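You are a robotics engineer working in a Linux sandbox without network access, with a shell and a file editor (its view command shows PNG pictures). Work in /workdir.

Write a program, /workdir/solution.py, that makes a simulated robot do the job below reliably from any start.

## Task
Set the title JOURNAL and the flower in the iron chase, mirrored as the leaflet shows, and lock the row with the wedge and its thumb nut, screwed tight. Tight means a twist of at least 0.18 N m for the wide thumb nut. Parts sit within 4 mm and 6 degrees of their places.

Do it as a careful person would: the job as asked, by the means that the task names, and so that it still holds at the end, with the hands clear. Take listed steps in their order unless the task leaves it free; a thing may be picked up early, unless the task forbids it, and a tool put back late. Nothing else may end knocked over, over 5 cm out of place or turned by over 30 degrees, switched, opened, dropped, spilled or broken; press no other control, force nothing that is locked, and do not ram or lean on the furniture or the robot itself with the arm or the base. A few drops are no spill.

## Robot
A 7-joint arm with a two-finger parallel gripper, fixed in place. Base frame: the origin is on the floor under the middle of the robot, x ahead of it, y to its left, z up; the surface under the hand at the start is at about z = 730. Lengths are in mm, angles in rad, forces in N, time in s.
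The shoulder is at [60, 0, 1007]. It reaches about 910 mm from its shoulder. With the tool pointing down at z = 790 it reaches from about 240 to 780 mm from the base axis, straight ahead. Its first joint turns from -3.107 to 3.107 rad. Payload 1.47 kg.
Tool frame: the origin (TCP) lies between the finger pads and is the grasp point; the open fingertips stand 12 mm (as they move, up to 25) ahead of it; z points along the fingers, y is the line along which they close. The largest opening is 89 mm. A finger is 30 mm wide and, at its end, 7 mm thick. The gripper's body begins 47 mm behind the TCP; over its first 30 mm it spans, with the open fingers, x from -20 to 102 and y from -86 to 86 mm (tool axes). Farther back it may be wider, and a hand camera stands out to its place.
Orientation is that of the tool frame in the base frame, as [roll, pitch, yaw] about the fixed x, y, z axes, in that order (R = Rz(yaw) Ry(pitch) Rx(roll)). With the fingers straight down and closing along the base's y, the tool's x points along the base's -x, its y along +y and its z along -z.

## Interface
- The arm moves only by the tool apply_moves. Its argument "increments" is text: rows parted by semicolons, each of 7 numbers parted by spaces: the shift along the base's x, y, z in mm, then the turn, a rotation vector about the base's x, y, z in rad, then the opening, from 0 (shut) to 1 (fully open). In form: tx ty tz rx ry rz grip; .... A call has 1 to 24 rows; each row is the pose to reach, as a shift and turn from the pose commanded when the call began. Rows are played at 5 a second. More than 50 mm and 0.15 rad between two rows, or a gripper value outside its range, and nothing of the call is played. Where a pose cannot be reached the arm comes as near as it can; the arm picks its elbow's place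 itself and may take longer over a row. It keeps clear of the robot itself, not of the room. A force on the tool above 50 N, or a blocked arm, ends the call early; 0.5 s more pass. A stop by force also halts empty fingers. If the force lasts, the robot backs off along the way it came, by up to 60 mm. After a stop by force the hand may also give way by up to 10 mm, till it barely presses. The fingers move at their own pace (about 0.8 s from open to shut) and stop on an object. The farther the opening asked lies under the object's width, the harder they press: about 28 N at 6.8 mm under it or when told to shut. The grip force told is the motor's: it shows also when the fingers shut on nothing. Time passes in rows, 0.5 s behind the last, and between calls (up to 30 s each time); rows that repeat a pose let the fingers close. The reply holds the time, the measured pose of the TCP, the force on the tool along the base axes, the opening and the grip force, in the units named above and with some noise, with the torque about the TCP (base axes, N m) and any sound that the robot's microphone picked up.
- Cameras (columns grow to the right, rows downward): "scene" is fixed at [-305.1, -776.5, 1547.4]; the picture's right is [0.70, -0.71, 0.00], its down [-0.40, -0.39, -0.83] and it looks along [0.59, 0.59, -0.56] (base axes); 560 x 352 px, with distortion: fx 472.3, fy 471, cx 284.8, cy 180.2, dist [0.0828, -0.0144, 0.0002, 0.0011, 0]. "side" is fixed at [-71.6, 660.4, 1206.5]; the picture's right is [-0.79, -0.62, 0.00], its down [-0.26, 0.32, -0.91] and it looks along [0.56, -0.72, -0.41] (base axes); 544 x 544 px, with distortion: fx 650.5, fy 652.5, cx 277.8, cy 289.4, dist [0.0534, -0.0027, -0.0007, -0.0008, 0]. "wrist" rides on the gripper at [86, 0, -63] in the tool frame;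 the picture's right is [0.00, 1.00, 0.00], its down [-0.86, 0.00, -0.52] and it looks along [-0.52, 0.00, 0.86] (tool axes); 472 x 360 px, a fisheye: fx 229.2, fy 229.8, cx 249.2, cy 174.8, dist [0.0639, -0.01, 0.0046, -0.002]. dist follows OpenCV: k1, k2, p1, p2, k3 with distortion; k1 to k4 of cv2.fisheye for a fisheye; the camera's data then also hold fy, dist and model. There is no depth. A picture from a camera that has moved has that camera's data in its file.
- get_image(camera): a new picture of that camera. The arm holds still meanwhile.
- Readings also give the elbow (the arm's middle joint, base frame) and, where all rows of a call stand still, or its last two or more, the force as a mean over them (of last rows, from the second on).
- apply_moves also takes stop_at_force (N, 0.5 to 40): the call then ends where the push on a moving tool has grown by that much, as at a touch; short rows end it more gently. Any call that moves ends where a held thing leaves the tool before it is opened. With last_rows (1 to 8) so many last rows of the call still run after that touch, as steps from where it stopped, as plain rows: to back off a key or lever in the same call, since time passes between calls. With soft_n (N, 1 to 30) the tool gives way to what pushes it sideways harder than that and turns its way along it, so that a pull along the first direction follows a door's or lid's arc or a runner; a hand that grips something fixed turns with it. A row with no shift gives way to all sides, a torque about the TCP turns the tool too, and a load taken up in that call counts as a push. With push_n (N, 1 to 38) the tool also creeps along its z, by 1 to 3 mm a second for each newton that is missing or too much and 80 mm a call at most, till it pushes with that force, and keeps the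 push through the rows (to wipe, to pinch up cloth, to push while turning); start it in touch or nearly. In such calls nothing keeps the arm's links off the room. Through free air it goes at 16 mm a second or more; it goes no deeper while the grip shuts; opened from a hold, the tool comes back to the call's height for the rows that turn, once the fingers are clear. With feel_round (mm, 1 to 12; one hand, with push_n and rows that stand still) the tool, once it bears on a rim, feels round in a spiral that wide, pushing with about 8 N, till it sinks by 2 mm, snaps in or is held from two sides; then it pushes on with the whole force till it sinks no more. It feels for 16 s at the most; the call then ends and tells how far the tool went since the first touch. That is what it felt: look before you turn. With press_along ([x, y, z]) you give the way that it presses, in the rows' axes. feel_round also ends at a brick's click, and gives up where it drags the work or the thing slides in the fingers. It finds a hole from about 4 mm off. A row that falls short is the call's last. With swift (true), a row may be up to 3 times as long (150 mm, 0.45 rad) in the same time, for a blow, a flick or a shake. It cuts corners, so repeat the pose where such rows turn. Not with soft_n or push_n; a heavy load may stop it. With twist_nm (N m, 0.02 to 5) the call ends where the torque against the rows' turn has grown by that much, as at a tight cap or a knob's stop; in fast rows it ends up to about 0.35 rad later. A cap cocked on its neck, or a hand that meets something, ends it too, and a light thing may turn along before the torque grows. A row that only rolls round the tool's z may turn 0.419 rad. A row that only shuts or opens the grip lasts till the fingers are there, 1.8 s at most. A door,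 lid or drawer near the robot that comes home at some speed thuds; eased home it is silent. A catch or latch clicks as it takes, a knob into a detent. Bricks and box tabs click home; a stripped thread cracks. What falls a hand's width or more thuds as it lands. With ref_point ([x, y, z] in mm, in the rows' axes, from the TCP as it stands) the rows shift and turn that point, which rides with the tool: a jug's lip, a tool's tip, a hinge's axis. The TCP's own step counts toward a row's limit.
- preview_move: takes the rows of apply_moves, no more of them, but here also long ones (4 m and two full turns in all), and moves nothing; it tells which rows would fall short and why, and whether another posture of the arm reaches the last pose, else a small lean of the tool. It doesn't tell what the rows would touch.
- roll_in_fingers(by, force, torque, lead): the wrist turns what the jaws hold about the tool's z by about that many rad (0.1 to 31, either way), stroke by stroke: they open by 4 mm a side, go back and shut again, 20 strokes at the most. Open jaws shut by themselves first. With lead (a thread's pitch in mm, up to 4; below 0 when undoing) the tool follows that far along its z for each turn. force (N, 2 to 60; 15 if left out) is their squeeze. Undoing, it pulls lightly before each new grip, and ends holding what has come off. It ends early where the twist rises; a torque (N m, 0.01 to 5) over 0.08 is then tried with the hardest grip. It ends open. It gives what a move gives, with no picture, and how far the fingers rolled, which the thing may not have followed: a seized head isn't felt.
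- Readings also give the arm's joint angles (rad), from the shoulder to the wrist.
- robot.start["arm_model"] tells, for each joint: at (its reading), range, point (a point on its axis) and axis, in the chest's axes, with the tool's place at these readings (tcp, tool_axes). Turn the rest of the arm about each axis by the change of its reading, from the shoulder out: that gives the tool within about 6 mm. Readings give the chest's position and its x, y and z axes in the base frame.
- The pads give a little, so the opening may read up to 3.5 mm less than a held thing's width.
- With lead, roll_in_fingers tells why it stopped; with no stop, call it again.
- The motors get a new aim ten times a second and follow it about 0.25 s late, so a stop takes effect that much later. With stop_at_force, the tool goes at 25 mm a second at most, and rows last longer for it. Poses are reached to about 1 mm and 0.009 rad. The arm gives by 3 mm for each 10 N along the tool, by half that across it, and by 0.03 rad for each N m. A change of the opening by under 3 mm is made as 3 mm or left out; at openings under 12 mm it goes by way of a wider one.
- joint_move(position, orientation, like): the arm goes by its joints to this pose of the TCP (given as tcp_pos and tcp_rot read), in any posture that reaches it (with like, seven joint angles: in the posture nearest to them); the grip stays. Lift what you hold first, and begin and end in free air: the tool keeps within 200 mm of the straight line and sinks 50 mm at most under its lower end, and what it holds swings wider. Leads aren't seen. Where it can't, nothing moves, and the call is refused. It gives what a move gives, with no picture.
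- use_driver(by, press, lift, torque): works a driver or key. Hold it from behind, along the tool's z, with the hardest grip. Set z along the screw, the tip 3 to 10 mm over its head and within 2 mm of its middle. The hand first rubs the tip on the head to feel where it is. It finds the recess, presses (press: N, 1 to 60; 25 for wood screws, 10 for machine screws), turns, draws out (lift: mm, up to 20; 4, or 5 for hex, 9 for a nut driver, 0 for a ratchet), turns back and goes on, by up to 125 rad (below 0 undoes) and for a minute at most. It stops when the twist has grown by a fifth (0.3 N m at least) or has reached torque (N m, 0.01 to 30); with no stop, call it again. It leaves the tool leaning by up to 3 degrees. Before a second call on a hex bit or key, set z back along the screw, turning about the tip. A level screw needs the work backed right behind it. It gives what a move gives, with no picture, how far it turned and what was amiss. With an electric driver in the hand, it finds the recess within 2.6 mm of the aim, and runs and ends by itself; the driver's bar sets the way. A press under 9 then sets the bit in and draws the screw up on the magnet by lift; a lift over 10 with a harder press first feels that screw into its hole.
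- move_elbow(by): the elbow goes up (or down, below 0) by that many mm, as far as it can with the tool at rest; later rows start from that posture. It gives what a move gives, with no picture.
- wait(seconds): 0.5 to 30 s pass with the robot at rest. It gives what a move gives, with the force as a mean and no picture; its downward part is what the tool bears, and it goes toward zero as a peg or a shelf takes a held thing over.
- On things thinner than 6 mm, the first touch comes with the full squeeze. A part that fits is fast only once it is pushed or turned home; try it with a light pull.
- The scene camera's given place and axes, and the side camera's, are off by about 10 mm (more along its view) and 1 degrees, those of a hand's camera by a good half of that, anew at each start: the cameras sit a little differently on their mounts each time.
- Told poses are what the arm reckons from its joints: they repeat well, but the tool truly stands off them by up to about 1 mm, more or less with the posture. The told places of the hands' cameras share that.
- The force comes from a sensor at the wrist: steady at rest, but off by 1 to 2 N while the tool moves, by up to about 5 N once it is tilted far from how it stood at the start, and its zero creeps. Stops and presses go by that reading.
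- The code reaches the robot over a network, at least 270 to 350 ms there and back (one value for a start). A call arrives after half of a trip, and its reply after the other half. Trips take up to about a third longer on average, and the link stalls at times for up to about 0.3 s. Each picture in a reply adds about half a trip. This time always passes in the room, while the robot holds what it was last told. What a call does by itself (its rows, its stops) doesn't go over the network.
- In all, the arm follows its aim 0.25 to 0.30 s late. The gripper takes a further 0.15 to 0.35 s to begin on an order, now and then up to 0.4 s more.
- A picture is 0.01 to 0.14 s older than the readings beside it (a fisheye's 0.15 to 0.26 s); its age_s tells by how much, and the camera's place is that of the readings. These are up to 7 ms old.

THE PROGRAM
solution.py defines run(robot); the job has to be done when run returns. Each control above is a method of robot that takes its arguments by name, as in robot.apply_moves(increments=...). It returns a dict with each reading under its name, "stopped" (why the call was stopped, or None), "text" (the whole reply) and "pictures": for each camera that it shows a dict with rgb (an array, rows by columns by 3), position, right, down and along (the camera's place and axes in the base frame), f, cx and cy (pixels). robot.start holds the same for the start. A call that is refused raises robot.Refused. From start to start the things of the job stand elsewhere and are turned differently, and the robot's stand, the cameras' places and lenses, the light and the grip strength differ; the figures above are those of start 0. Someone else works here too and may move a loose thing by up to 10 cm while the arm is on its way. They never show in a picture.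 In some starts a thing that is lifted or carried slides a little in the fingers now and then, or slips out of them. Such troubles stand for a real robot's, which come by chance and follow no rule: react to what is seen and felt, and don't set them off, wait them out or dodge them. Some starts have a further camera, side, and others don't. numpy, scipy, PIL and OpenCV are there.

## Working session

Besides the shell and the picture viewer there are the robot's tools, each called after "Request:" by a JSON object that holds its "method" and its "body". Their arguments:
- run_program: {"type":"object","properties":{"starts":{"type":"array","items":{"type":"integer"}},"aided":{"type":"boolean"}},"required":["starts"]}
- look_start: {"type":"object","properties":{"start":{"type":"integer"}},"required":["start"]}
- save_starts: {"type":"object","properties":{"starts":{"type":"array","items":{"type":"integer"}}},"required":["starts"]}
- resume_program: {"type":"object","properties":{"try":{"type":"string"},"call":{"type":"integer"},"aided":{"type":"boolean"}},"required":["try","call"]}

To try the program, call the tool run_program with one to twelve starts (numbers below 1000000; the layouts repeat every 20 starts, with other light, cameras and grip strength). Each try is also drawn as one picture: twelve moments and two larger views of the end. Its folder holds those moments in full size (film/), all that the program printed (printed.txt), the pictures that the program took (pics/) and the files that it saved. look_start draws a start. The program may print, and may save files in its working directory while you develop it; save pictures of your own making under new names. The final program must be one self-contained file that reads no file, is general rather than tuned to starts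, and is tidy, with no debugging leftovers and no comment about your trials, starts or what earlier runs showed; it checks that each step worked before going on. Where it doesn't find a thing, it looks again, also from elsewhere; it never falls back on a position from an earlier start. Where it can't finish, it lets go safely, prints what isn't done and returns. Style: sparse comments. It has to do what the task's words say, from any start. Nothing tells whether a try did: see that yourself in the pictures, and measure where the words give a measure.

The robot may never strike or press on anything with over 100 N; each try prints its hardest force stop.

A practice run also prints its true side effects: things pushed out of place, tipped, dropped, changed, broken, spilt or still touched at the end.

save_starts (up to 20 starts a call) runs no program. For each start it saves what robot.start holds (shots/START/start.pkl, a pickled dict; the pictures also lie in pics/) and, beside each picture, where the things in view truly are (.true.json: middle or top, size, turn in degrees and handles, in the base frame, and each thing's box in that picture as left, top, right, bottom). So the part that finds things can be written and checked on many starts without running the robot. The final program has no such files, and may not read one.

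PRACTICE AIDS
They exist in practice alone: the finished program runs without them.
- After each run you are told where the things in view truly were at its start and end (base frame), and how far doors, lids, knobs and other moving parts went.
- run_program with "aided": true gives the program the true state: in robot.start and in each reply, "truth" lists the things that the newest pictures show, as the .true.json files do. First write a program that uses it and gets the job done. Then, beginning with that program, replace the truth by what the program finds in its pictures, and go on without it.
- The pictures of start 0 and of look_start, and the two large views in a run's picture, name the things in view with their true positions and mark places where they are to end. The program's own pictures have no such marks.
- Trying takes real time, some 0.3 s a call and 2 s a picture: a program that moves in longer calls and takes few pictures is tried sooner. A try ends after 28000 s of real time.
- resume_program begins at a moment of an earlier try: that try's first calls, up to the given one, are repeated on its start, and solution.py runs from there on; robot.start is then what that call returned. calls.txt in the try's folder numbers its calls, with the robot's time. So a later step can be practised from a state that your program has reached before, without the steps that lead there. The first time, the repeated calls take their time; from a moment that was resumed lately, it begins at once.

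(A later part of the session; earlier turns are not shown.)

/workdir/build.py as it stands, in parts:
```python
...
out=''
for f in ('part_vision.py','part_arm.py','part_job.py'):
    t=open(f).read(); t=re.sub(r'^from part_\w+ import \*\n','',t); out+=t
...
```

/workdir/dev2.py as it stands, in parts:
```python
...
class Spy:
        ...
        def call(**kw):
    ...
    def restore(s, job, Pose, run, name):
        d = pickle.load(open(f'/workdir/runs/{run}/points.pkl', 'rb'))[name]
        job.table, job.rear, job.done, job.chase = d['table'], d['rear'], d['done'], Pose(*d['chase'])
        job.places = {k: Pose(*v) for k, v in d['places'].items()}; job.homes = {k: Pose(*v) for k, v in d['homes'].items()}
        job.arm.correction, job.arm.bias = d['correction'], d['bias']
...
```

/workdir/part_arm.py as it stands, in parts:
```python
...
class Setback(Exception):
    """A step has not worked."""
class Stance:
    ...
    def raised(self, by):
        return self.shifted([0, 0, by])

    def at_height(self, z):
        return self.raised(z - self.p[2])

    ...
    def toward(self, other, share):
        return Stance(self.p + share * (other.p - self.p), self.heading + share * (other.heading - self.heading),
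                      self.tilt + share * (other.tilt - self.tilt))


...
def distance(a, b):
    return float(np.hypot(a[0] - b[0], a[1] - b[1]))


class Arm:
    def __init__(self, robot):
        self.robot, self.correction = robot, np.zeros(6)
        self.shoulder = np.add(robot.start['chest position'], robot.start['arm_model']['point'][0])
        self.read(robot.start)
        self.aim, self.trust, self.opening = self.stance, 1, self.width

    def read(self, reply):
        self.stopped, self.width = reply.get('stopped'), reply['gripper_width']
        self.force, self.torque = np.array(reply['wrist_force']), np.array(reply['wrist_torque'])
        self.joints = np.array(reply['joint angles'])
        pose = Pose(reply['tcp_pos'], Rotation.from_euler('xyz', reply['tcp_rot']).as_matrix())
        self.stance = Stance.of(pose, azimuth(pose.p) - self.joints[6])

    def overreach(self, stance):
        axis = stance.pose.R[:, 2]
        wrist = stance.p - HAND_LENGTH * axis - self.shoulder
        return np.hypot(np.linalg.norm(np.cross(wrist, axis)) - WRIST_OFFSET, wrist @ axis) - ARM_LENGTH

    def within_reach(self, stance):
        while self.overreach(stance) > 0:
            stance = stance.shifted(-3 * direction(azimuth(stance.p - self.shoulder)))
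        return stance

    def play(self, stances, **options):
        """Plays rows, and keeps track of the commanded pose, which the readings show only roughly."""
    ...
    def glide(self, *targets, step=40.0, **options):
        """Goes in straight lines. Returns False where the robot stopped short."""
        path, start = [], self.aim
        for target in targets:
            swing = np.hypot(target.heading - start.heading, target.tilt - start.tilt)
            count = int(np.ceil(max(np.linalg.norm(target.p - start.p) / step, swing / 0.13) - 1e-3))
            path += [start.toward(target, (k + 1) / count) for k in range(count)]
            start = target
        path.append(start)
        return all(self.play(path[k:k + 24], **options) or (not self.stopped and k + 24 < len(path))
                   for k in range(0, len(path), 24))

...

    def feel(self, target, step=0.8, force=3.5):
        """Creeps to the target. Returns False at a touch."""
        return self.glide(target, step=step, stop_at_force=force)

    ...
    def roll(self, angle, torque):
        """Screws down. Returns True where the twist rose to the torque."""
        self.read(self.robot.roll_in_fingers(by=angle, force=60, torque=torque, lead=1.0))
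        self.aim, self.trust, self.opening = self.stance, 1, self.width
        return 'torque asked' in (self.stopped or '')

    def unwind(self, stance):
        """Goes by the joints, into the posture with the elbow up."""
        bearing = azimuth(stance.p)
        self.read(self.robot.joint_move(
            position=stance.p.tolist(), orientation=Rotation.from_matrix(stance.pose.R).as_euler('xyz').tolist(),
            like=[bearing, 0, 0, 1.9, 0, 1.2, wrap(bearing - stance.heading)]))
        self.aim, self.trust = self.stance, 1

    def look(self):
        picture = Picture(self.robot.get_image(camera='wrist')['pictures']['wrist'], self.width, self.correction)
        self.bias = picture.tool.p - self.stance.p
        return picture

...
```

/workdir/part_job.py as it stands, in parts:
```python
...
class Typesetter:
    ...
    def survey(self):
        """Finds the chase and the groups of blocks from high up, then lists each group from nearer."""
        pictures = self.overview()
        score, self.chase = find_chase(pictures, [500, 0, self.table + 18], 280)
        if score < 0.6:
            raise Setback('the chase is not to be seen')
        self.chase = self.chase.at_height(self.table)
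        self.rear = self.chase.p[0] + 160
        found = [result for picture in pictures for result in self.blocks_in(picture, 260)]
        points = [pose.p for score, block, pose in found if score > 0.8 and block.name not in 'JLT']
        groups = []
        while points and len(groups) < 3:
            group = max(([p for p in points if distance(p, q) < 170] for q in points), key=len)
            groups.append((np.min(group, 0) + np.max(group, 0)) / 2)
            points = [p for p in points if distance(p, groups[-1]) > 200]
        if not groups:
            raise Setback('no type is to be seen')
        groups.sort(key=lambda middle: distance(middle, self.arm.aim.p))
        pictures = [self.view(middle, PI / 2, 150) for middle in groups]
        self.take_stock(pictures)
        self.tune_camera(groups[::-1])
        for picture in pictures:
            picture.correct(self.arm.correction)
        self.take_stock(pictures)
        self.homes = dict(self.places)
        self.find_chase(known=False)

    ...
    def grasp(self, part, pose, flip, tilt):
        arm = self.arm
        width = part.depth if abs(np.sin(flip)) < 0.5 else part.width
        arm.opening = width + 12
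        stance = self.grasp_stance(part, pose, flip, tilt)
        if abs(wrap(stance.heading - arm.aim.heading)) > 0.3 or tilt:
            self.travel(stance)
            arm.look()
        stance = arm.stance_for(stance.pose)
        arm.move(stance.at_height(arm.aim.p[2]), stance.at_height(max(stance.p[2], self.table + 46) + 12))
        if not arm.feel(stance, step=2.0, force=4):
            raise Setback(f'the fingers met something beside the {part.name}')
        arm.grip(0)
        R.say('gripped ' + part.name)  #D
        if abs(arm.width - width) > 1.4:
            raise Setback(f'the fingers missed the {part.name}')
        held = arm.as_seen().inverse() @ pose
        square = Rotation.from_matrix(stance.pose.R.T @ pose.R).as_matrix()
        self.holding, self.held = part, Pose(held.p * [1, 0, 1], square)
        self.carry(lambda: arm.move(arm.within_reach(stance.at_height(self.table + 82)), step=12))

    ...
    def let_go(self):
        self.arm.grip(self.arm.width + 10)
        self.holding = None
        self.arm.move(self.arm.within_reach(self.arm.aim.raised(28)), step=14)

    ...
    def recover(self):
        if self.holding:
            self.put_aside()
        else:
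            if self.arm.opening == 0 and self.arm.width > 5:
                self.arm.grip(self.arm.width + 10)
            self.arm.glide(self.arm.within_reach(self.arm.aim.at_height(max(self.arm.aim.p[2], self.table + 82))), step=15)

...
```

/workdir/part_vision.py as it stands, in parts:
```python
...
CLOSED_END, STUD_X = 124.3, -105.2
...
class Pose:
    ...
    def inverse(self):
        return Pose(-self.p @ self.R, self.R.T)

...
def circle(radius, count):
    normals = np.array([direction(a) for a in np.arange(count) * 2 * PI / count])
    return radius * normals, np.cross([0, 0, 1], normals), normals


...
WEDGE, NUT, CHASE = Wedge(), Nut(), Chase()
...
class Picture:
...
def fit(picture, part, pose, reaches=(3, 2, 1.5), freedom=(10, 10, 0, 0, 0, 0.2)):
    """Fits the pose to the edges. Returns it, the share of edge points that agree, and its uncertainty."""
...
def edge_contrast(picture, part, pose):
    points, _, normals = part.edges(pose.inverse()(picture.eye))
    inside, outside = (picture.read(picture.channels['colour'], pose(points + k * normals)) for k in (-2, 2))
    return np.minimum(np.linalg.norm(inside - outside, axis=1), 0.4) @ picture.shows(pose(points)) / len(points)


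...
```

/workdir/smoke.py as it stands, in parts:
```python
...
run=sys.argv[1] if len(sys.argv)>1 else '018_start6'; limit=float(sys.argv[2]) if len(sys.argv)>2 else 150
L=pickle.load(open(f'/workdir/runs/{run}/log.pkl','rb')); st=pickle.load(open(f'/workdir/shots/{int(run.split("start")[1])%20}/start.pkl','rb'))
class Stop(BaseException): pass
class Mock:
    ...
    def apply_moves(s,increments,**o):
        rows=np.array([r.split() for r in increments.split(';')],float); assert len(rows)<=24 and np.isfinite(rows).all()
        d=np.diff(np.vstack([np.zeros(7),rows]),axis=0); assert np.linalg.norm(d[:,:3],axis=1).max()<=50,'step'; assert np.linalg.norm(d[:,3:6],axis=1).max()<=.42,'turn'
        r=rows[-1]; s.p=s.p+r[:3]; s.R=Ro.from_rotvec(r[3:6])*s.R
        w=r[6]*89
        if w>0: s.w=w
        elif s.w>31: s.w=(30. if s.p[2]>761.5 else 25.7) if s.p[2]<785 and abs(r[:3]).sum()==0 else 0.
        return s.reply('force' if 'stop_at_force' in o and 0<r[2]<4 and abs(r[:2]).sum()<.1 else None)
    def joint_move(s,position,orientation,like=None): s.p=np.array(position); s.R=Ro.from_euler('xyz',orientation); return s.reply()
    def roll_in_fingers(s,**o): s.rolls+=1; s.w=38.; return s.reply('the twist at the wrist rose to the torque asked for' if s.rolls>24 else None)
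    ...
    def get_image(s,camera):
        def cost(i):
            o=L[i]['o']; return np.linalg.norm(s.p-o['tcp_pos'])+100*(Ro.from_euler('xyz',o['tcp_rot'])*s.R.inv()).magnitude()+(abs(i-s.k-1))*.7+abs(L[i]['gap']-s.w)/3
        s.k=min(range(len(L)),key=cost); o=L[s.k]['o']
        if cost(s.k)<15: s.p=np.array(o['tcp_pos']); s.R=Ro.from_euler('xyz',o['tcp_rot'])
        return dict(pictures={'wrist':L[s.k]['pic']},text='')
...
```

Request:
{"method": "run_program", "body": {"starts": [4,11,12,13,14,15], "aided": true}}

```text
start 4: the program ran to its end; ended at 979 s after 353 calls; force stops 0; side effects: none; picture: runs/021_start4/film.png
truly, at the start (base frame, mm): iron type chase middle [594.0, -52.0, 744.0], turned 95.0 degrees; letter j block middle [573.0, -428.0, 746.0], turned -86.0 degrees; letter o block middle [626.0, 165.0, 746.0], turned -91.0 degrees; letter u block middle [431.0, -316.0, 746.0], turned -87.0 degrees; letter r block middle [621.0, 281.0, 746.0], turned -89.0 degrees; letter n block middle [571.0, -312.0, 746.0], turned -85.0 degrees; letter a block middle [501.0, -314.0, 746.0], turned -86.0 degrees; letter l block middle [551.0, 278.0, 746.0], turned -91.0 degrees; flower ornament block middle [557.0, 162.0, 746.0], turned -85.0 degrees; dark wooden wedge middle [483.0, 233.0, 740.0], turned -87.0 degrees; wide thumb nut middle [433.0, -414.0, 739.0], turned -89.0 degrees; red type tray middle [502.0, -372.0, 734.0], turned -89.0 degrees; letter t block middle [572.0, -370.0, 746.0], turned -85.0 degrees; letter k block middle [503.0, -430.0, 746.0], turned -86.0 degrees; typesetting leaflet middle [812.0, -154.0, 863.0], turned -94.0 degrees
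truly, at the end (base frame, mm): iron type chase middle [594.0, -52.0, 744.0], turned 94.0 degrees; letter j block middle [585.0, 63.0, 752.0], turned 94.0 degrees; letter o block middle [587.0, 43.0, 752.0], turned 94.0 degrees; letter u block middle [588.0, 20.0, 752.0], turned 94.0 degrees; letter r block middle [590.0, -3.0, 752.0], turned 94.0 degrees; letter n block middle [593.0, -26.0, 752.0], turned 94.0 degrees; letter a block middle [594.0, -52.0, 752.0], turned 94.0 degrees; letter l block middle [596.0, -74.0, 752.0], turned 94.0 degrees; flower ornament block middle [598.0, -98.0, 752.0], turned 94.0 degrees; dark wooden wedge middle [601.0, -145.0, 746.0], turned 94.0 degrees; wide thumb nut middle [602.0, -157.0, 757.0], turned 137.0 degrees; typesetting leaflet middle [812.0, -154.0, 863.0], turned -94.0 degrees; letter t block middle [572.0, -370.0, 746.0], turned -85.0 degrees; red type tray middle [502.0, -372.0, 734.0], turned -89.0 degrees; letter e block middle [624.0, 223.0, 746.0], turned -89.0 degrees; green type tray middle [554.0, 220.0, 734.0], turned -87.0 degrees
nut: the fingers missed the nut
The row is set and locked.

start 11: the program ran to its end; ended at 929 s after 328 calls; force stops 0; side effects: none; picture: runs/021_start11/film.png
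truly, at the start (base frame, mm): iron type chase middle [463.0, -137.0, 744.0], turned 56.0 degrees; letter j block middle [500.0, -472.0, 746.0], turned -91.0 degrees; letter o block middle [481.0, 85.0, 746.0], turned -101.0 degrees; letter u block middle [368.0, -347.0, 746.0], turned -92.0 degrees; letter r block middle [495.0, 200.0, 746.0], turned -99.0 degrees; letter n block middle [508.0, -356.0, 746.0], turned -90.0 degrees; letter a block middle [438.0, -351.0, 746.0], turned -91.0 degrees; letter l block middle [425.0, 208.0, 746.0], turned -101.0 degrees; flower ornament block middle [412.0, 93.0, 746.0], turned -95.0 degrees; dark wooden wedge middle [351.0, 176.0, 740.0], turned -97.0 degrees; wide thumb nut middle [362.0, -445.0, 739.0], turned -94.0 degrees; green type tray middle [418.0, 151.0, 734.0], turned -97.0 degrees; letter e block middle [488.0, 143.0, 746.0], turned -99.0 degrees
truly, at the end (base frame, mm): iron type chase middle [462.0, -138.0, 744.0], turned 56.0 degrees; letter j block middle [526.0, -42.0, 752.0], turned 56.0 degrees; letter o block middle [515.0, -59.0, 752.0], turned 56.0 degrees; letter u block middle [502.0, -78.0, 752.0], turned 56.0 degrees; letter r block middle [490.0, -97.0, 752.0], turned 56.0 degrees; letter n block middle [477.0, -116.0, 752.0], turned 56.0 degrees; letter a block middle [462.0, -137.0, 752.0], turned 56.0 degrees; letter l block middle [449.0, -156.0, 752.0], turned 56.0 degrees; flower ornament block middle [436.0, -176.0, 752.0], turned 56.0 degrees; dark wooden wedge middle [410.0, -215.0, 746.0], turned 56.0 degrees; wide thumb nut middle [404.0, -225.0, 757.0], turned -67.0 degrees; red type tray middle [434.0, -409.0, 734.0], turned -94.0 degrees; letter t block middle [504.0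, -414.0, 746.0], turned -90.0 degrees; typesetting leaflet middle [704.0, -65.0, 863.0], turned -84.0 degrees; letter k block middle [431.0, -467.0, 746.0], turned -91.0 degrees; letter e block middle [488.0, 143.0, 746.0], turned -99.0 degrees
The row is set and locked.

start 12: the program crashed; ended at 79 s after 27 calls; force stops 0; side effects: none; picture: runs/021_start12/film.png
truly, at the start (base frame, mm): iron type chase middle [612.0, -107.0, 744.0], turned 157.0 degrees; letter j block middle [658.0, -486.0, 746.0], turned -83.0 degrees; letter o block middle [678.0, 118.0, 746.0], turned -85.0 degrees; letter u block middle [510.0, -379.0, 746.0], turned -84.0 degrees; letter r block middle [660.0, 232.0, 746.0], turned -83.0 degrees; letter n block middle [650.0, -370.0, 746.0], turned -82.0 degrees; letter a block middle [580.0, -375.0, 746.0], turned -83.0 degrees; letter l block middle [591.0, 222.0, 746.0], turned -85.0 degrees; flower ornament block middle [609.0, 107.0, 746.0], turned -79.0 degrees; dark wooden wedge middle [528.0, 171.0, 740.0], turned -81.0 degrees; wide thumb nut middle [517.0, -478.0, 739.0], turned -86.0 degrees; green type tray middle [600.0, 165.0, 734.0], turned -81.0 degrees; letter e block middle [669.0, 175.0, 746.0], turned -83.0 degrees
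truly, at the end (base frame, mm): iron type chase middle [612.0, -107.0, 744.0], turned 157.0 degrees; letter j block middle [658.0, -486.0, 746.0], turned -83.0 degrees; letter o block middle [678.0, 118.0, 746.0], turned -85.0 degrees; letter u block middle [510.0, -379.0, 746.0], turned -84.0 degrees; letter r block middle [660.0, 232.0, 746.0], turned -83.0 degrees; letter n block middle [650.0, -370.0, 746.0], turned -82.0 degrees; letter a block middle [580.0, -375.0, 746.0], turned -83.0 degrees; letter l block middle [591.0, 222.0, 746.0], turned -85.0 degrees; flower ornament block middle [609.0, 107.0, 746.0], turned -79.0 degrees; dark wooden wedge middle [528.0, 171.0, 740.0], turned -81.0 degrees; wide thumb nut middle [517.0, -478.0, 739.0], turned -86.0 degrees; red type tray middle [584.0, -433.0, 734.0], turned -86.0 degrees; letter t block middle [654.0, -428.0, 746.0], turned -82.0 degrees; letter k block middle [588.0, -490.0, 746.0], turned -83.0 degrees; folded blue t-shirt middle [565.0, -684.0, 761.0], turned -89.0 degrees; folded blue t-shirt middle [575.0, -680.0, 740.0], turned -91.0 degrees
Traceback (most recent call last):
  File "solution.py", line 1144, in run
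    try: run_(R)
         ~~~~^^^
  File "solution.py", line 1137, in run_
    left = Typesetter(robot).work()
  File "solution.py", line 1131, in work
    if not self.attempt(name, step):
           ~~~~~~~~~~~~^^^^^^^^^^^^
  File "solution.py", line 1116, in attempt
    step()
    ~~~~^^
  File "solution.py", line 733, in survey
    self.tune_camera(groups[::-1])
    ~~~~~~~~~~~~~~~~^^^^^^^^^^^^^^
  File "solution.py", line 761, in tune_camera
    pictures = [self.view(middle, side * heading, *rest) for heading, *rest in (
                ~~~~~~~~~^^^^^^^^^^^^^^^^^^^^^^^^^^^^^^^
  File "solution.py", line 693, in view
    self.travel(Stance([*(point - back * direction(heading))[:2], self.table + height], heading, tilt))
    ~~~~~~~~~~~^^^^^^^^^^^^^^^^^^^^^^^^^^^^^^^^^^^^^^^^^^^^^^^^^^^^^^^^^^^^^^^^^^^^^^^^^^^^^^^^^^^^^^^^
  File "solution.py", line 690, in travel
    arm.move(*route, step=25 if self.holding else 45)
    ~~~~~~~~^^^^^^^^^^^^^^^^^^^^^^^^^^^^^^^^^^^^^^^^^
  File "solution.py", line 590, in move
    if not self.glide(*targets, step=step) and (self.stopped or not self.glide(targets[-1], step=step)):
           ~~~~~~~~~~^^^^^^^^^^^^^^^^^^^^^
  File "solution.py", line 586, in glide
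    return all(self.play(path[k:k + 24], **options) or (not self.stopped and k + 24 < len(path))
  File "solution.py", line 586, in <genexpr>
    return all(self.play(path[k:k + 24], **options) or (not self.stopped and k + 24 < len(path))
               ~~~~~~~~~^^^^^^^^^^^^^^^^^^^^^^^^^^^
  File "solution.py", line 566, in play
    self.read(self.robot.apply_moves(increments=';'.join(rows), **options))
              ~~~~~~~~~~~~~~~~~~~~~~^^^^^^^^^^^^^^^^^^^^^^^^^^^^^^^^^^^^^^
  File "/workdir/dev2.py", line 18, in call
    o = f(**kw); s.n += 1; s._take(o)
Refused: row 1 steps farther than a row can; nothing moved

start 13: the program crashed; ended at 79 s after 27 calls; force stops 0; side effects: none; picture: runs/021_start13/film.png
truly, at the start (base frame, mm): iron type chase middle [589.0, -83.0, 744.0], turned -14.0 degrees; letter j block middle [669.0, -406.0, 746.0], turned -92.0 degrees; letter o block middle [675.0, 165.0, 746.0], turned -74.0 degrees; letter u block middle [541.0, -277.0, 746.0], turned -93.0 degrees; letter r block middle [636.0, 274.0, 746.0], turned -72.0 degrees; letter n block middle [680.0, -290.0, 746.0], turned -91.0 degrees; letter a block middle [610.0, -284.0, 746.0], turned -92.0 degrees; letter l block middle [570.0, 251.0, 746.0], turned -74.0 degrees; flower ornament block middle [609.0, 141.0, 746.0], turned -68.0 degrees; dark wooden wedge middle [518.0, 188.0, 740.0], turned -70.0 degrees; wide thumb nut middle [531.0, -375.0, 739.0], turned -95.0 degrees; green type tray middle [590.0, 196.0, 734.0], turned -70.0 degrees; letter e block middle [655.0, 220.0, 746.0], turned -72.0 degrees
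truly, at the end (base frame, mm): iron type chase middle [589.0, -83.0, 744.0], turned -14.0 degrees; letter j block middle [669.0, -406.0, 746.0], turned -92.0 degrees; letter o block middle [675.0, 165.0, 746.0], turned -74.0 degrees; letter u block middle [541.0, -277.0, 746.0], turned -93.0 degrees; letter r block middle [636.0, 274.0, 746.0], turned -72.0 degrees; letter n block middle [680.0, -290.0, 746.0], turned -91.0 degrees; letter a block middle [610.0, -284.0, 746.0], turned -92.0 degrees; letter l block middle [570.0, 251.0, 746.0], turned -74.0 degrees; flower ornament block middle [609.0, 141.0, 746.0], turned -68.0 degrees; dark wooden wedge middle [518.0, 188.0, 740.0], turned -70.0 degrees; wide thumb nut middle [531.0, -375.0, 739.0], turned -95.0 degrees; letter k block middle [600.0, -399.0, 746.0], turned -92.0 degrees; letter t block middle [675.0, -348.0, 746.0], turned -91.0 degrees; red type tray middle [605.0, -341.0, 734.0], turned -95.0 degrees; folded blue t-shirt middle [565.0, -634.0, 761.0], turned -89.0 degrees; folded blue t-shirt middle [575.0, -630.0, 740.0], turned -91.0 degrees
Traceback (most recent call last):
  File "solution.py", line 1144, in run
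    try: run_(R)
         ~~~~^^^
  File "solution.py", line 1137, in run_
    left = Typesetter(robot).work()
  File "solution.py", line 1131, in work
    if not self.attempt(name, step):
           ~~~~~~~~~~~~^^^^^^^^^^^^
  File "solution.py", line 1116, in attempt
    step()
    ~~~~^^
  File "solution.py", line 733, in survey
    self.tune_camera(groups[::-1])
    ~~~~~~~~~~~~~~~~^^^^^^^^^^^^^^
  File "solution.py", line 761, in tune_camera
    pictures = [self.view(middle, side * heading, *rest) for heading, *rest in (
                ~~~~~~~~~^^^^^^^^^^^^^^^^^^^^^^^^^^^^^^^
  File "solution.py", line 693, in view
    self.travel(Stance([*(point - back * direction(heading))[:2], self.table + height], heading, tilt))
    ~~~~~~~~~~~^^^^^^^^^^^^^^^^^^^^^^^^^^^^^^^^^^^^^^^^^^^^^^^^^^^^^^^^^^^^^^^^^^^^^^^^^^^^^^^^^^^^^^^^
  File "solution.py", line 690, in travel
    arm.move(*route, step=25 if self.holding else 45)
    ~~~~~~~~^^^^^^^^^^^^^^^^^^^^^^^^^^^^^^^^^^^^^^^^^
  File "solution.py", line 590, in move
    if not self.glide(*targets, step=step) and (self.stopped or not self.glide(targets[-1], step=step)):
           ~~~~~~~~~~^^^^^^^^^^^^^^^^^^^^^
  File "solution.py", line 586, in glide
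    return all(self.play(path[k:k + 24], **options) or (not self.stopped and k + 24 < len(path))
  File "solution.py", line 586, in <genexpr>
    return all(self.play(path[k:k + 24], **options) or (not self.stopped and k + 24 < len(path))
               ~~~~~~~~~^^^^^^^^^^^^^^^^^^^^^^^^^^^
  File "solution.py", line 566, in play
    self.read(self.robot.apply_moves(increments=';'.join(rows), **options))
              ~~~~~~~~~~~~~~~~~~~~~~^^^^^^^^^^^^^^^^^^^^^^^^^^^^^^^^^^^^^^
  File "/workdir/dev2.py", line 18, in call
    o = f(**kw); s.n += 1; s._take(o)
Refused: row 1 steps farther than a row can; nothing moved

start 14: the program ran to its end; ended at 977 s after 334 calls; force stops 0; side effects: none; picture: runs/021_start14/film.png
truly, at the start (base frame, mm): iron type chase middle [459.0, -78.0, 744.0], turned 158.0 degrees; letter j block middle [536.0, -378.0, 746.0], turned -78.0 degrees; letter o block middle [511.0, 173.0, 746.0], turned -71.0 degrees; letter u block middle [380.0, -285.0, 746.0], turned -79.0 degrees; letter r block middle [466.0, 280.0, 746.0], turned -69.0 degrees; letter n block middle [518.0, -264.0, 746.0], turned -77.0 degrees; letter a block middle [449.0, -274.0, 746.0], turned -78.0 degrees; letter l block middle [401.0, 252.0, 746.0], turned -71.0 degrees; flower ornament block middle [447.0, 146.0, 746.0], turned -65.0 degrees; dark wooden wedge middle [353.0, 187.0, 740.0], turned -67.0 degrees; wide thumb nut middle [395.0, -383.0, 739.0], turned -81.0 degrees; letter e block middle [489.0, 226.0, 746.0], turned -69.0 degrees; green type tray middle [424.0, 199.0, 734.0], turned -67.0 degrees; typesetting leaflet middle [721.0, -46.0, 863.0], turned -89.0 degrees
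truly, at the end (base frame, mm): iron type chase middle [459.0, -79.0, 744.0], turned 158.0 degrees; letter j block middle [351.0, -36.0, 752.0], turned 158.0 degrees; letter o block middle [370.0, -43.0, 752.0], turned 158.0 degrees; letter u block middle [392.0, -53.0, 752.0], turned 158.0 degrees; letter r block middle [413.0, -60.0, 752.0], turned 158.0 degrees; letter n block middle [434.0, -69.0, 752.0], turned 158.0 degrees; letter a block middle [458.0, -79.0, 752.0], turned 158.0 degrees; letter l block middle [479.0, -87.0, 752.0], turned 158.0 degrees; flower ornament block middle [502.0, -96.0, 752.0], turned 158.0 degrees; dark wooden wedge middle [545.0, -113.0, 746.0], turned 158.0 degrees; wide thumb nut middle [556.0, -118.0, 757.0], turned -45.0 degrees; typesetting leaflet middle [721.0, -46.0, 863.0], turned -89.0 degrees; letter t block middle [527.0, -321.0, 746.0], turned -77.0 degrees; red type tray middle [458.0, -332.0, 734.0], turned -81.0 degrees; letter k block middle [467.0, -389.0, 746.0], turned -78.0 degrees; green type tray middle [424.0, 199.0, 734.0], turned -67.0 degrees
The row is set and locked.

start 15: the program ran to its end; ended at 960 s after 325 calls; force stops 0; side effects: none; picture: runs/021_start15/film.png
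truly, at the start (base frame, mm): iron type chase middle [502.0, -14.0, 744.0], turned 18.0 degrees; letter j block middle [551.0, -444.0, 746.0], turned -91.0 degrees; letter o block middle [550.0, 195.0, 746.0], turned -102.0 degrees; letter u block middle [420.0, -318.0, 746.0], turned -92.0 degrees; letter r block middle [567.0, 310.0, 746.0], turned -100.0 degrees; letter n block middle [560.0, -328.0, 746.0], turned -90.0 degrees; letter a block middle [490.0, -323.0, 746.0], turned -91.0 degrees; letter l block middle [497.0, 320.0, 746.0], turned -102.0 degrees; flower ornament block middle [481.0, 205.0, 746.0], turned -96.0 degrees; dark wooden wedge middle [422.0, 289.0, 740.0], turned -98.0 degrees; wide thumb nut middle [413.0, -416.0, 739.0], turned -94.0 degrees; letter k block middle [481.0, -438.0, 746.0], turned -91.0 degrees; red type tray middle [486.0, -381.0, 734.0], turned -94.0 degrees; letter t block middle [555.0, -386.0, 746.0], turned -90.0 degrees; folded blue t-shirt middle [465.0, -635.0, 761.0], turned -89.0 degrees; folded blue t-shirt middle [475.0, -630.0, 740.0], turned -91.0 degrees
truly, at the end (base frame, mm): iron type chase middle [502.0, -16.0, 744.0], turned 18.0 degrees; letter j block middle [612.0, 21.0, 752.0], turned 18.0 degrees; letter o block middle [592.0, 14.0, 752.0], turned 18.0 degrees; letter u block middle [570.0, 7.0, 752.0], turned 18.0 degrees; letter r block middle [549.0, 0.0, 752.0], turned 18.0 degrees; letter n block middle [527.0, -8.0, 752.0], turned 18.0 degrees; letter a block middle [502.0, -16.0, 752.0], turned 18.0 degrees; letter l block middle [480.0, -23.0, 752.0], turned 18.0 degrees; flower ornament block middle [458.0, -30.0, 752.0], turned 18.0 degrees; dark wooden wedge middle [413.0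, -45.0, 746.0], turned 18.0 degrees; wide thumb nut middle [402.0, -49.0, 757.0], turned 133.0 degrees; green type tray middle [489.0, 262.0, 734.0], turned -98.0 degrees; letter e block middle [558.0, 252.0, 746.0], turned -100.0 degrees; typesetting leaflet middle [775.0, -128.0, 863.0], turned -89.0 degrees; red type tray middle [486.0, -381.0, 734.0], turned -94.0 degrees; letter t block middle [555.0, -386.0, 746.0], turned -90.0 degrees
The row is set and locked.
```

```bash
cd /workdir; for s in 12 13; do tail -5 runs/021_start$s/all.txt | sed 's/apply_moves//' | cut -c1-260; done; for s in 4 11 14 15; do echo == $s; grep "NOTE\|lower [1-9]\|wedge left\|SETB\|turned\|caught\|tight\| roll \|gripped nut\|seen nut\|held nut\|held wedge" runs/021_start$s/trace.txt | sed "s/stopped in row.*//; s/'mean force[^']*', //" | cut -c1-250; grep "^  row" runs/021_start$s/trace.txt | awk '{printf "%s %s %s; ", $2,$3,$4}'; echo; done
```

```text
18  {} 66.8 [638.8, -408.6, 812.3] [3.138, -0.002, -2.903] F [0.2, 0.3, -0.1] T [-0.05, 0.03, 0.01] w 88.9 0.0 [-0.454, 1.121, -0.387, 0.798, 0.365, 1.276, 2.161] 
20  {} 70.7 [619.5, -383.8, 812.3] [-3.141, -0.002, -1.567] F [0.0, 0.1, -0.2] T [-0.02, -0.02, 0.0] w 88.9 0.1 [-0.487, 0.911, -0.19, 1.145, 0.166, 1.098, 0.888] 
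22  {} 73.2 [619.5, -463.0, 850.8] [-3.14, -0.4, -1.571] F [0.3, 0.0, 0.1] T [0.0, 0.03, 0.0] w 88.9 0.0 [-0.391, 0.89, -0.349, 1.204, -0.08, 0.852, 1.031] 
24  {} 75.9 [579.6, -412.2, 849.4] [3.137, 0.248, -1.569] F [-0.2, 0.5, -0.4] T [-0.06, -0.05, 0.0] w 88.9 0.0 [-0.7, 1.026, -0.082, 0.801, 0.248, 1.494, 0.777] 
26  {} 78.6 [581.5, -416.9, 855.3] [-3.14, 0.197, -0.939] F [-0.2, 0.5, -0.2] T [-0.08, -0.03, 0.01] w 88.9 0.1 [-0.698, 1.196, 0.024, 0.468, 0.028, 1.67, 0.251] 
18  {} 66.9 [650.1, -325.9, 812.3] [3.14, 0.0, -2.901] F [-0.1, 0.1, 0.0] T [-0.01, -0.01, 0.0] w 88.7 0.0 [-0.255, 0.929, -0.414, 1.168, 0.368, 1.119, 2.22] 
20  {} 70.8 [630.8, -301.4, 812.3] [3.14, -0.001, -1.569] F [0.2, -0.2, -0.2] T [0.02, 0.03, 0.0] w 88.7 0.0 [-0.372, 0.771, -0.159, 1.384, 0.129, 0.997, 1.012] 
22  {} 73.3 [630.7, -381.0, 849.9] [3.14, -0.402, -1.569] F [-0.2, -0.2, 0.0] T [0.03, -0.03, 0.01] w 88.7 0.1 [-0.223, 0.764, -0.379, 1.422, -0.133, 0.806, 1.175] 
24  {} 76.1 [625.3, -357.8, 850.1] [3.14, 0.25, -1.569] F [-0.3, 0.6, 0.2] T [-0.08, -0.04, -0.01] w 88.7 0.0 [-0.6, 1.026, -0.08, 0.805, 0.267, 1.471, 0.874] 
26  {} 78.9 [624.3, -361.1, 855.6] [3.14, 0.196, -0.943] F [-0.3, -0.1, 0.1] T [0.01, -0.04, -0.01] w 88.7 0.0 [-0.59, 1.223, -0.019, 0.415, 0.082, 1.688, 0.346] 
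== 4
  held wedge [0.  0.  0.1] lean 0.002 share 0.74 [0.   0.   0.18 0.   0.   0.  ] n 259 0
  wedge left -0.2 [ 0.5 -0.2  0.2]
  seen nut [ 431.7  -414.75    2.9 ] [-0.13  0.27  1.1 ] [0.08 0.82 1.1 ] 0.000
275 gripped nut t 617.8 p [433.4, -414.5, 761.9] [-3.141, 0.002, 1.573] F [0.6, -0.4, -0.4] T [0.05, 0.11, 0.0] w 0.0 16.7 j7 -2.484  ['mean force: [0.43, -0.25, -0.28]']
275 SETBACK t 617.8 p [433.4, -414.5, 761.9] [-3.141, 0.002, 1.573] F [0.6, -0.4, -0.4] T [0.05, 0.11, 0.0] w 0.0 16.7 j7 -2.484  ['mean force: [0.43, -0.25, -0.28]']
  seen nut [ 416.84 -339.74    3.66] [ 0.31 -0.07  0.34] [-0.31 -0.26  0.34] -0.000
288 gripped nut t 642.0 p [417.4, -339.3, 761.6] [-3.14, -0.002, -1.571] F [0.4, -0.3, -0.2] T [0.03, 0.07, 0.01] w 25.9 20.5 j7 0.593  ['mean force: [0.22, -0.35, -0.18]']
  held nut [-0.   -0.    0.19] lean 0.004 share 0.51 [0.   0.   0.19 0.   0.   0.  ] n 292 0
296 turned t 663.3 p [602.6, -156.8, 785.5] [-3.138, 0.002, 1.019] F [-2.9, 1.2, 0.2] T [0.05, 0.03, 0.01] w 25.9 20.8 j7 -1.297  
297 caught t 665.4 p [602.6, -156.8, 785.5] [-3.138, 0.002, 1.019] F [-3.5, 2.1, -0.5] T [0.0, 0.08, -0.02] w 25.9 21.1 j7 -1.297 
342 roll t 919.2 p [602.1, -157.1, 780.8] [-3.14, -0.002, 1.012] F [0.6, -0.5, -0.5] T [0.09, 0.1, -0.01] w 38.8 0.1 j7 -1.22  ['fingers rolled: 1.501', 'strokes: 2']
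344 roll t 930.6 p [602.0, -157.6, 779.6] [-3.141, 0.004, 1.017] F [0.6, -0.5, -0.6] T [0.08, 0.09, 0.0] w 38.5 0.1 j7 -1.216  ['fingers rolled: 1.501', 'strokes: 2']
346 roll t 942.1 p [601.6, -157.4, 779.7] [-3.14, -0.005, 1.009] F [0.6, -0.4, -0.2] T [0.07, 0.09, -0.01] w 38.5 0.0 j7 -1.218  ['fingers rolled: 1.501', 'strokes: 2']
348 roll t 960.1 p [602.7, -157.8, 779.5] [-3.14, 0.0, 2.054] F [0.3, -0.7, -0.5] T [0.12, 0.04, -0.01] w 38.8 0.1 j7 -2.149 the twist at the wrist rose to the torque asked for ['fingers rolled: 0.349', 'strokes: 2']
348 tight t 960.1 p [602.7, -157.8, 779.5] [-3.14, 0.0, 2.054] F [0.3, -0.7, -0.5] T [0.12, 0.04, -0.01] w 38.8 0.1 j7 -2.149 the twist at the wrist rose to the torque asked for ['fingers rolled: 0.349', 'strokes: 2']
350 roll t 970.8 p [602.1, -157.2, 779.0] [-3.14, 0.0, 1.014] F [0.0, -0.6, -0.5] T [0.09, 0.01, 0.0] w 39.5 0.0 j7 -1.216  ['fingers rolled: 1.501', 'strokes: 2']
350 tight t 970.8 p [602.1, -157.2, 779.0] [-3.14, 0.0, 1.014] F [0.0, -0.6, -0.5] T [0.09, 0.01, 0.0] w 39.5 0.0 j7 -1.216  ['fingers rolled: 1.501', 'strokes: 2']
J [-0.18 0.37; O [-0.09 -0.15; U [0.35 0.31; R [0.15 0.12; N [ 0.49; A [ 0.54; L [1.98 0.11; flower [-1.22 -0.2; flower [ 0.87; 
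== 11
  held wedge [-0.    0.   -0.42] lean 0.003 share 0.71 [0.   0.   0.19 0.   0.   0.  ] n 246 0
  wedge left 4.2 [-0.2 -0.1  0.8]
  wedge left 0.2 [ 0.3 -0.3  3.1]
  seen nut [ 361.14 -444.41    3.67] [0.13 0.08 0.33] [-0.13  0.24  0.33] 0.000
263 gripped nut t 594.8 p [362.2, -444.4, 761.2] [3.138, 0.005, 1.571] F [0.1, -0.2, 0.4] T [0.04, -0.01, 0.0] w 25.8 28.4 j7 -2.817  ['mean force: [0.03, -0.18, 0.37]']
  held nut [-0.    0.   -0.27] lean 0.003 share 0.50 [0.  0.  0.2 0.  0.  0. ] n 266 0
270 turned t 610.4 p [404.6, -224.7, 784.9] [-3.138, 0.002, 0.819] F [-2.0, 3.6, 0.5] T [0.04, -0.05, 0.03] w 25.5 27.9 j7 -1.506  
271 caught t 611.9 p [404.5, -224.7, 784.9] [-3.14, 0.002, 0.817] F [-0.8, 0.5, -0.3] T [0.07, -0.03, 0.01] w 25.5 27.6 j7 -1.504 
316 roll t 860.9 p [403.5, -225.3, 779.5] [-3.138, 0.003, 0.815] F [-0.4, 0.0, 0.3] T [0.01, -0.09, 0.01] w 38.8 0.0 j7 -1.424  ['fingers rolled: 1.501', 'strokes: 2']
318 roll t 872.1 p [403.3, -225.5, 779.5] [-3.141, 0.0, 0.81] F [0.1, 0.2, 0.1] T [-0.01, 0.0, 0.01] w 38.8 0.0 j7 -1.422  ['fingers rolled: 1.501', 'strokes: 2']
320 roll t 883.4 p [403.0, -226.0, 779.0] [3.14, 0.003, 0.815] F [-0.2, 0.2, 0.0] T [-0.01, -0.05, 0.02] w 38.8 0.2 j7 -1.424  ['fingers rolled: 1.501', 'strokes: 2']
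322 roll t 901.8 p [403.9, -226.3, 778.8] [-3.136, 0.0, 1.776] F [-0.2, 0.0, 0.0] T [0.01, -0.06, 0.01] w 39.1 0.2 j7 -2.356 the twist at the wrist rose to the torque asked for ['fingers rolled: 0.192', 'strokes: 2']
322 tight t 901.8 p [403.9, -226.3, 778.8] [-3.136, 0.0, 1.776] F [-0.2, 0.0, 0.0] T [0.01, -0.06, 0.01] w 39.1 0.2 j7 -2.356 the twist at the wrist rose to the torque asked for ['fingers rolled: 0.192', 'strokes: 2']
324 roll t 918.2 p [404.2, -226.1, 779.0] [-3.136, 0.0, 2.21] F [-0.1, 0.2, 0.1] T [-0.01, -0.04, 0.0] w 38.4 0.0 j7 -2.773 the twist at the wrist rose to the torque asked for ['fingers rolled: 0.017', 'strokes: 2']
324 tight t 918.2 p [404.2, -226.1, 779.0] [-3.136, 0.0, 2.21] F [-0.1, 0.2, 0.1] T [-0.01, -0.04, 0.0] w 38.4 0.0 j7 -2.773 the twist at the wrist rose to the torque asked for ['fingers rolled: 0.017', 'strokes: 2']
J [-0.09 0.06; O [-0. -0.02; U [ 0.08; R [ 0.16; N [ 0.29; A [ 0.16; L [ 0.; flower [0.48 0.07; 
== 14
  held wedge [-0.    0.   -0.19] lean 0.001 share 0.36 [0.  0.  0.2 0.  0.  0. ] n 255 0
  wedge left 0.0 [-0.5  0.2  0.5]
  seen nut [ 394.29 -382.7     2.96] [-0.15  0.23  1.04] [0.21 0.74 1.04] 0.000
270 gripped nut t 641.7 p [394.2, -382.0, 761.5] [-3.136, 0.002, 1.566] F [-0.4, 0.1, 0.3] T [-0.01, -0.04, 0.01] w 25.7 27.8 j7 -2.035  ['mean force: [-0.32, 0.26, 0.12]']
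  held nut [ 0.    0.   -0.18] lean 0.001 share 0.33 [0.  0.  0.2 0.  0.  0. ] n 273 0
277 turned t 658.6 p [557.0, -116.7, 785.1] [-3.138, -0.005, 0.934] F [0.4, 0.3, 0.0] T [-0.04, -0.01, -0.01] w 25.7 27.5 j7 -0.876  
278 caught t 660.5 p [557.0, -116.7, 785.1] [-3.14, -0.005, 0.935] F [-0.5, 0.4, -0.8] T [-0.07, -0.05, 0.0] w 25.7 28.1 j7 -0.876 
323 roll t 914.6 p [557.2, -116.9, 780.1] [-3.141, 0.005, 0.927] F [0.1, 0.8, 0.0] T [-0.12, 0.01, 0.0] w 38.4 0.1 j7 -1.08  ['fingers rolled: 1.501', 'strokes: 2']
325 roll t 926.2 p [556.4, -117.6, 779.6] [3.14, 0.002, 0.93] F [0.2, 0.5, 0.0] T [-0.08, 0.02, 0.0] w 38.4 0.1 j7 -1.089  ['fingers rolled: 1.501', 'strokes: 2']
327 roll t 937.6 p [556.5, -117.7, 779.8] [-3.138, 0.005, 0.931] F [0.3, 0.6, 0.1] T [-0.09, 0.03, 0.01] w 38.4 0.0 j7 -1.087  ['fingers rolled: 1.501', 'strokes: 2']
329 roll t 955.4 p [556.1, -116.9, 779.8] [-3.137, -0.002, 2.016] F [0.3, 0.6, 0.0] T [-0.1, 0.04, 0.0] w 38.9 0.0 j7 -2.079 the twist at the wrist rose to the torque asked for ['fingers rolled: 0.192', 'strokes: 2']
329 tight t 955.4 p [556.1, -116.9, 779.8] [-3.137, -0.002, 2.016] F [0.3, 0.6, 0.0] T [-0.1, 0.04, 0.0] w 38.9 0.0 j7 -2.079 the twist at the wrist rose to the torque asked for ['fingers rolled: 0.192', 'strokes: 2']
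331 roll t 972.2 p [556.7, -118.2, 779.8] [-3.135, 0.0, 2.082] F [0.3, 0.7, -0.1] T [-0.11, 0.04, 0.01] w 39.6 0.0 j7 -2.138 the twist at the wrist rose to the torque asked for ['fingers rolled: 0.297', 'strokes: 2']
331 tight t 972.2 p [556.7, -118.2, 779.8] [-3.135, 0.0, 2.082] F [0.3, 0.7, -0.1] T [-0.11, 0.04, 0.01] w 39.6 0.0 j7 -2.138 the twist at the wrist rose to the torque asked for ['fingers rolled: 0.297', 'strokes: 2']
J [0.17 0.61; O [ 0.54; U [-1.61 0.38; U [0.2 0.78; R [-0.82 0.1; N [-0.86 0.31; A [-0.47 0.1; L [-0.76 0.6; flower [ 0.5; 
== 15
  held wedge [0.   0.   0.83] lean 0.005 share 0.65 [0.   0.   0.21 0.   0.   0.  ] n 243 1
  wedge left 8.3 [-0.3  0.2 -0.1]
  wedge left 0.0 [2.1 0.6 2.3]
  seen nut [ 412.38 -415.6     3.39] [ 0.1  -0.11  0.61] [-0.2  -0.41  0.61] -0.000
259 gripped nut t 620.0 p [413.0, -416.1, 761.1] [3.138, 0.001, -1.569] F [-0.3, 0.3, -0.4] T [-0.01, -0.06, 0.02] w 26.0 21.9 j7 0.305  ['mean force: [-0.37, 0.29, -0.47]']
  held nut [-0.   -0.   -0.51] lean 0.004 share 0.60 [0.  0.  0.2 0.  0.  0. ] n 263 0
267 turned t 641.4 p [402.1, -47.4, 784.8] [-3.138, -0.002, 1.071] F [-2.5, -1.1, 0.5] T [-0.05, -0.04, 0.02] w 25.6 21.9 j7 -1.203  
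268 caught t 643.4 p [402.1, -47.4, 784.8] [-3.14, -0.002, 1.075] F [-1.6, -0.2, -0.9] T [-0.05, -0.03, -0.01] w 25.6 21.9 j7 -1.206 
313 roll t 896.2 p [402.4, -48.0, 779.7] [-3.14, 0.0, 1.071] F [-0.3, -0.1, -0.5] T [0.04, -0.05, 0.01] w 39.2 0.0 j7 -1.21  ['fingers rolled: 1.501', 'strokes: 2']
315 roll t 907.6 p [402.6, -48.0, 779.7] [-3.14, 0.0, 1.07] F [-0.2, 0.2, -0.9] T [0.0, -0.03, 0.01] w 39.2 0.1 j7 -1.21  ['fingers rolled: 1.501', 'strokes: 2']
317 roll t 919.3 p [401.9, -48.4, 779.7] [-3.142, 0.004, 1.071] F [-0.1, -0.2, -0.5] T [0.06, -0.02, 0.01] w 38.8 0.1 j7 -1.201  ['fingers rolled: 1.501', 'strokes: 2']
319 roll t 937.5 p [401.8, -48.3, 779.8] [-3.14, -0.002, 2.038] F [-0.2, -0.1, -0.6] T [0.03, -0.03, 0.01] w 38.4 0.0 j7 -2.18 the twist at the wrist rose to the torque asked for ['fingers rolled: 0.349', 'strokes: 2']
319 tight t 937.5 p [401.8, -48.3, 779.8] [-3.14, -0.002, 2.038] F [-0.2, -0.1, -0.6] T [0.03, -0.03, 0.01] w 38.4 0.0 j7 -2.18 the twist at the wrist rose to the torque asked for ['fingers rolled: 0.349', 'strokes: 2']
321 roll t 949.0 p [402.4, -48.7, 779.4] [-3.14, 0.002, 1.075] F [-0.3, 0.4, -0.5] T [-0.03, -0.05, 0.01] w 38.8 0.2 j7 -1.213  ['fingers rolled: 1.501', 'strokes: 2']
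321 tight t 949.0 p [402.4, -48.7, 779.4] [-3.14, 0.002, 1.075] F [-0.3, 0.4, -0.5] T [-0.03, -0.05, 0.01] w 38.8 0.2 j7 -1.213  ['fingers rolled: 1.501', 'strokes: 2']
J [-0.1 0.06; O [ 0.12; U [ 0.32; R [ 0.27; N [ 0.83; A [ 0.64; L [1.17 0.01; flower [0.61 0.1; 
```

```bash
cd /workdir; python3 - <<'EOF'
s=open('part_arm.py').read()
def sub(a,b,new):
    global s
    i=s.index(a); j=s.index(b,i); s=s[:i]+new+s[j:]
s=s.replace('''class Arm:
''','''def in_steps(start, targets, step):
    path = []
    for target in targets:
        swing = np.hypot(target.heading - start.heading, target.tilt - start.tilt)
        count = int(np.ceil(max(np.linalg.norm(target.p - start.p) / step, swing / 0.13) - 1e-3))
        path += [start.toward(target, (k + 1) / count) for k in range(count)]
        start = target
    return path


class Arm:
''')
s=s.replace('''    def overreach(self''','''    def call(self, control, **arguments):
        try:
            return getattr(self.robot, control)(**arguments)
        except self.robot.Refused as refusal:
            raise Setback(f'the robot refused: {refusal}')

    def overreach(self''')
s=s.replace("self.robot.apply_moves(increments=","self.call('apply_moves', increments=")
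s=s.replace("self.robot.roll_in_fingers(by=","self.call('roll_in_fingers', by=")
s=s.replace("self.robot.joint_move(\n            position","self.call(\n            'joint_move', position")
s=s.replace("self.robot.get_image(camera='wrist')","self.call('get_image', camera='wrist')")
sub("        path, start = [], self.aim\n","    def feel(",'''        path = [self.within_reach(stance) for stance in in_steps(self.aim, targets, step) + [targets[-1]]]
        path = in_steps(self.aim, path, 48) + path[-1:]
        return all(self.play(path[k:k + 24], **options) for k in range(0, len(path), 24))

    def move(self, *targets, step=40.0):
        if not self.glide(*targets, step=step):
            raise Setback(self.stopped or 'the arm fell short')

''')
open('part_arm.py','w').write(s)
s=open('part_job.py').read()
s=s.replace("groups.sort(key=lambda middle: distance(middle, self.arm.aim.p))","groups.sort(key=lambda middle: -distance(middle, self.arm.shoulder))")
s=s.replace("arm.move(arm.within_reach(stance.at_height(self.table + 82)), step=12)","arm.move(stance.at_height(self.table + 82), step=12)")
s=s.replace("self.arm.move(self.arm.within_reach(self.arm.aim.raised(28)), step=14)","self.arm.move(self.arm.aim.raised(28), step=14)")
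s=s.replace("self.arm.glide(self.arm.within_reach(self.arm.aim.at_height(max(self.arm.aim.p[2], self.table + 82))), step=15)","self.arm.glide(self.arm.aim.at_height(max(self.arm.aim.p[2], self.table + 82)), step=15)")
open('part_job.py','w').write(s)
EOF
grep -c "fell short\|off >" part_arm.py; grep -h "" runs/021_start*/all.txt | awk '{print $2}' | sort | uniq -c
cat > t10.py <<'EOF'
import pickle,sys,numpy as np,glob
from part_job import *
np.set_printoptions(precision=2,suppress=True,linewidth=170)
for run in sorted(glob.glob('runs/021_*')):
    try: P=pickle.load(open(run+'/points.pkl','rb')); d=P['nut']
    except Exception: continue
    L=pickle.load(open(run+'/log.pkl','rb'))
    pick=lambda n: max((l for l in L if l['n']<=n),key=lambda l:l['n'])
    for tag,l in (('empty',pick(P['wedge']['n'])),('wedge',pick(d['n'])),('nut',L[-1])):
        pic=Picture(l['pic'],l['gap'],d['correction']); ch,_,_=fit(pic,CHASE,Pose(*d['chase']),(5,3,1.5,1.5),(3,3,1.5,0,0,.02)); ch=ch.at_height(d['table'])
        out=[]
        for part,z in ((WEDGE,22),(NUT,32)):
            g=ch@Pose([STUD_X,0,z]); p,sh,_=fit(pic,part,g,freedom=(2,2,0,0,0,.03)); out+=[part.name,(g.inverse()@p).p[:2],round(sh,2),round(edge_contrast(pic,part,p),2)]
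        col=lambda pts: np.median(pic.read(pic.rgb,ch(pts)),0)
        print(run[-7:],tag,*out,'top',col(circle(5,8)[0]+[STUD_X+26,0,22]),'iron',col([[STUD_X+x,y,14] for x in (0,10,20,30) for y in (-25,25)]),'ring',col(circle(8,12)[0]+[STUD_X,0,32]))
EOF
python3 t10.py
```

```text
2
   1018 apply_moves
      6 joint_move
    104 roll_in_fingers
start11 empty wedge [-0.22 -0.2 ] 0.72 0.36 nut [-0.46 -1.17] 0.28 0.27 top [65.08 66.72 67.13] iron [77.61 79.39 81.37] ring [74.35 75.52 77.57]
start11 wedge wedge [-0.02  0.26] 0.71 0.35 nut [ 0.58 -1.23] 0.32 0.23 top [86.23 61.41 45.39] iron [68.66 70.71 73.82] ring [95.9  70.29 55.55]
start11 nut wedge [-0.14  0.27] 0.55 0.34 nut [-0.17 -0.25] 0.46 0.4 top [69.46 46.9  33.7 ] iron [58.56 59.96 61.21] ring [120.73  92.27  26.45]
start14 empty wedge [ 2.97 -0.02] 0.62 0.31 nut [2.13 1.04] 0.31 0.36 top [92.73 92.81 93.17] iron [90.99 89.58 92.63] ring [65.48 64.65 66.37]
start14 wedge wedge [-0.62 -0.09] 0.7 0.34 nut [0.2  0.78] 0.41 0.23 top [87.19 67.21 56.14] iron [65.73 68.68 74.76] ring [98.64 80.46 69.98]
start14 nut wedge [-1.82  0.25] 0.51 0.35 nut [0.04 0.03] 0.88 0.4 top [84.57 62.82 53.24] iron [67.56 67.69 72.46] ring [226.98 169.7   54.68]
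start15 empty wedge [ 0.48 -0.12] 0.82 0.33 nut [ 0.4 -0.2] 0.32 0.27 top [68.96 73.58 74.7 ] iron [77.   82.44 84.46] ring [71.12 74.51 75.64]
start15 wedge wedge [ 0.78 -0.4 ] 0.78 0.39 nut [-0.83 -0.09] 0.27 0.26 top [95.91 69.92 51.41] iron [64.7  69.85 71.93] ring [100.74  75.37  56.67]
start15 nut wedge [ 0.47 -0.39] 0.7 0.38 nut [ 0.26 -0.35] 0.77 0.4 top [86.5  62.58 45.56] iron [56.77 60.08 62.1 ] ring [117.68  92.95  26.91]
_start4 empty wedge [-0.18  0.  ] 0.72 0.36 nut [-1.06 -0.04] 0.28 0.27 top [63.4  72.65 77.08] iron [73.57 82.91 90.13] ring [69.14 77.74 82.5 ]
_start4 wedge wedge [0.55 0.08] 0.71 0.34 nut [-1.67 -0.15] 0.47 0.26 top [71.18 58.49 50.83] iron [55.2  62.35 67.42] ring [73.17 61.04 52.81]
_start4 nut wedge [-0.29  0.08] 0.57 0.34 nut [-0.1  -0.08] 0.72 0.4 top [67.45 57.54 51.05] iron [53.61 60.73 65.83] ring [120.81 100.61  31.77]
```

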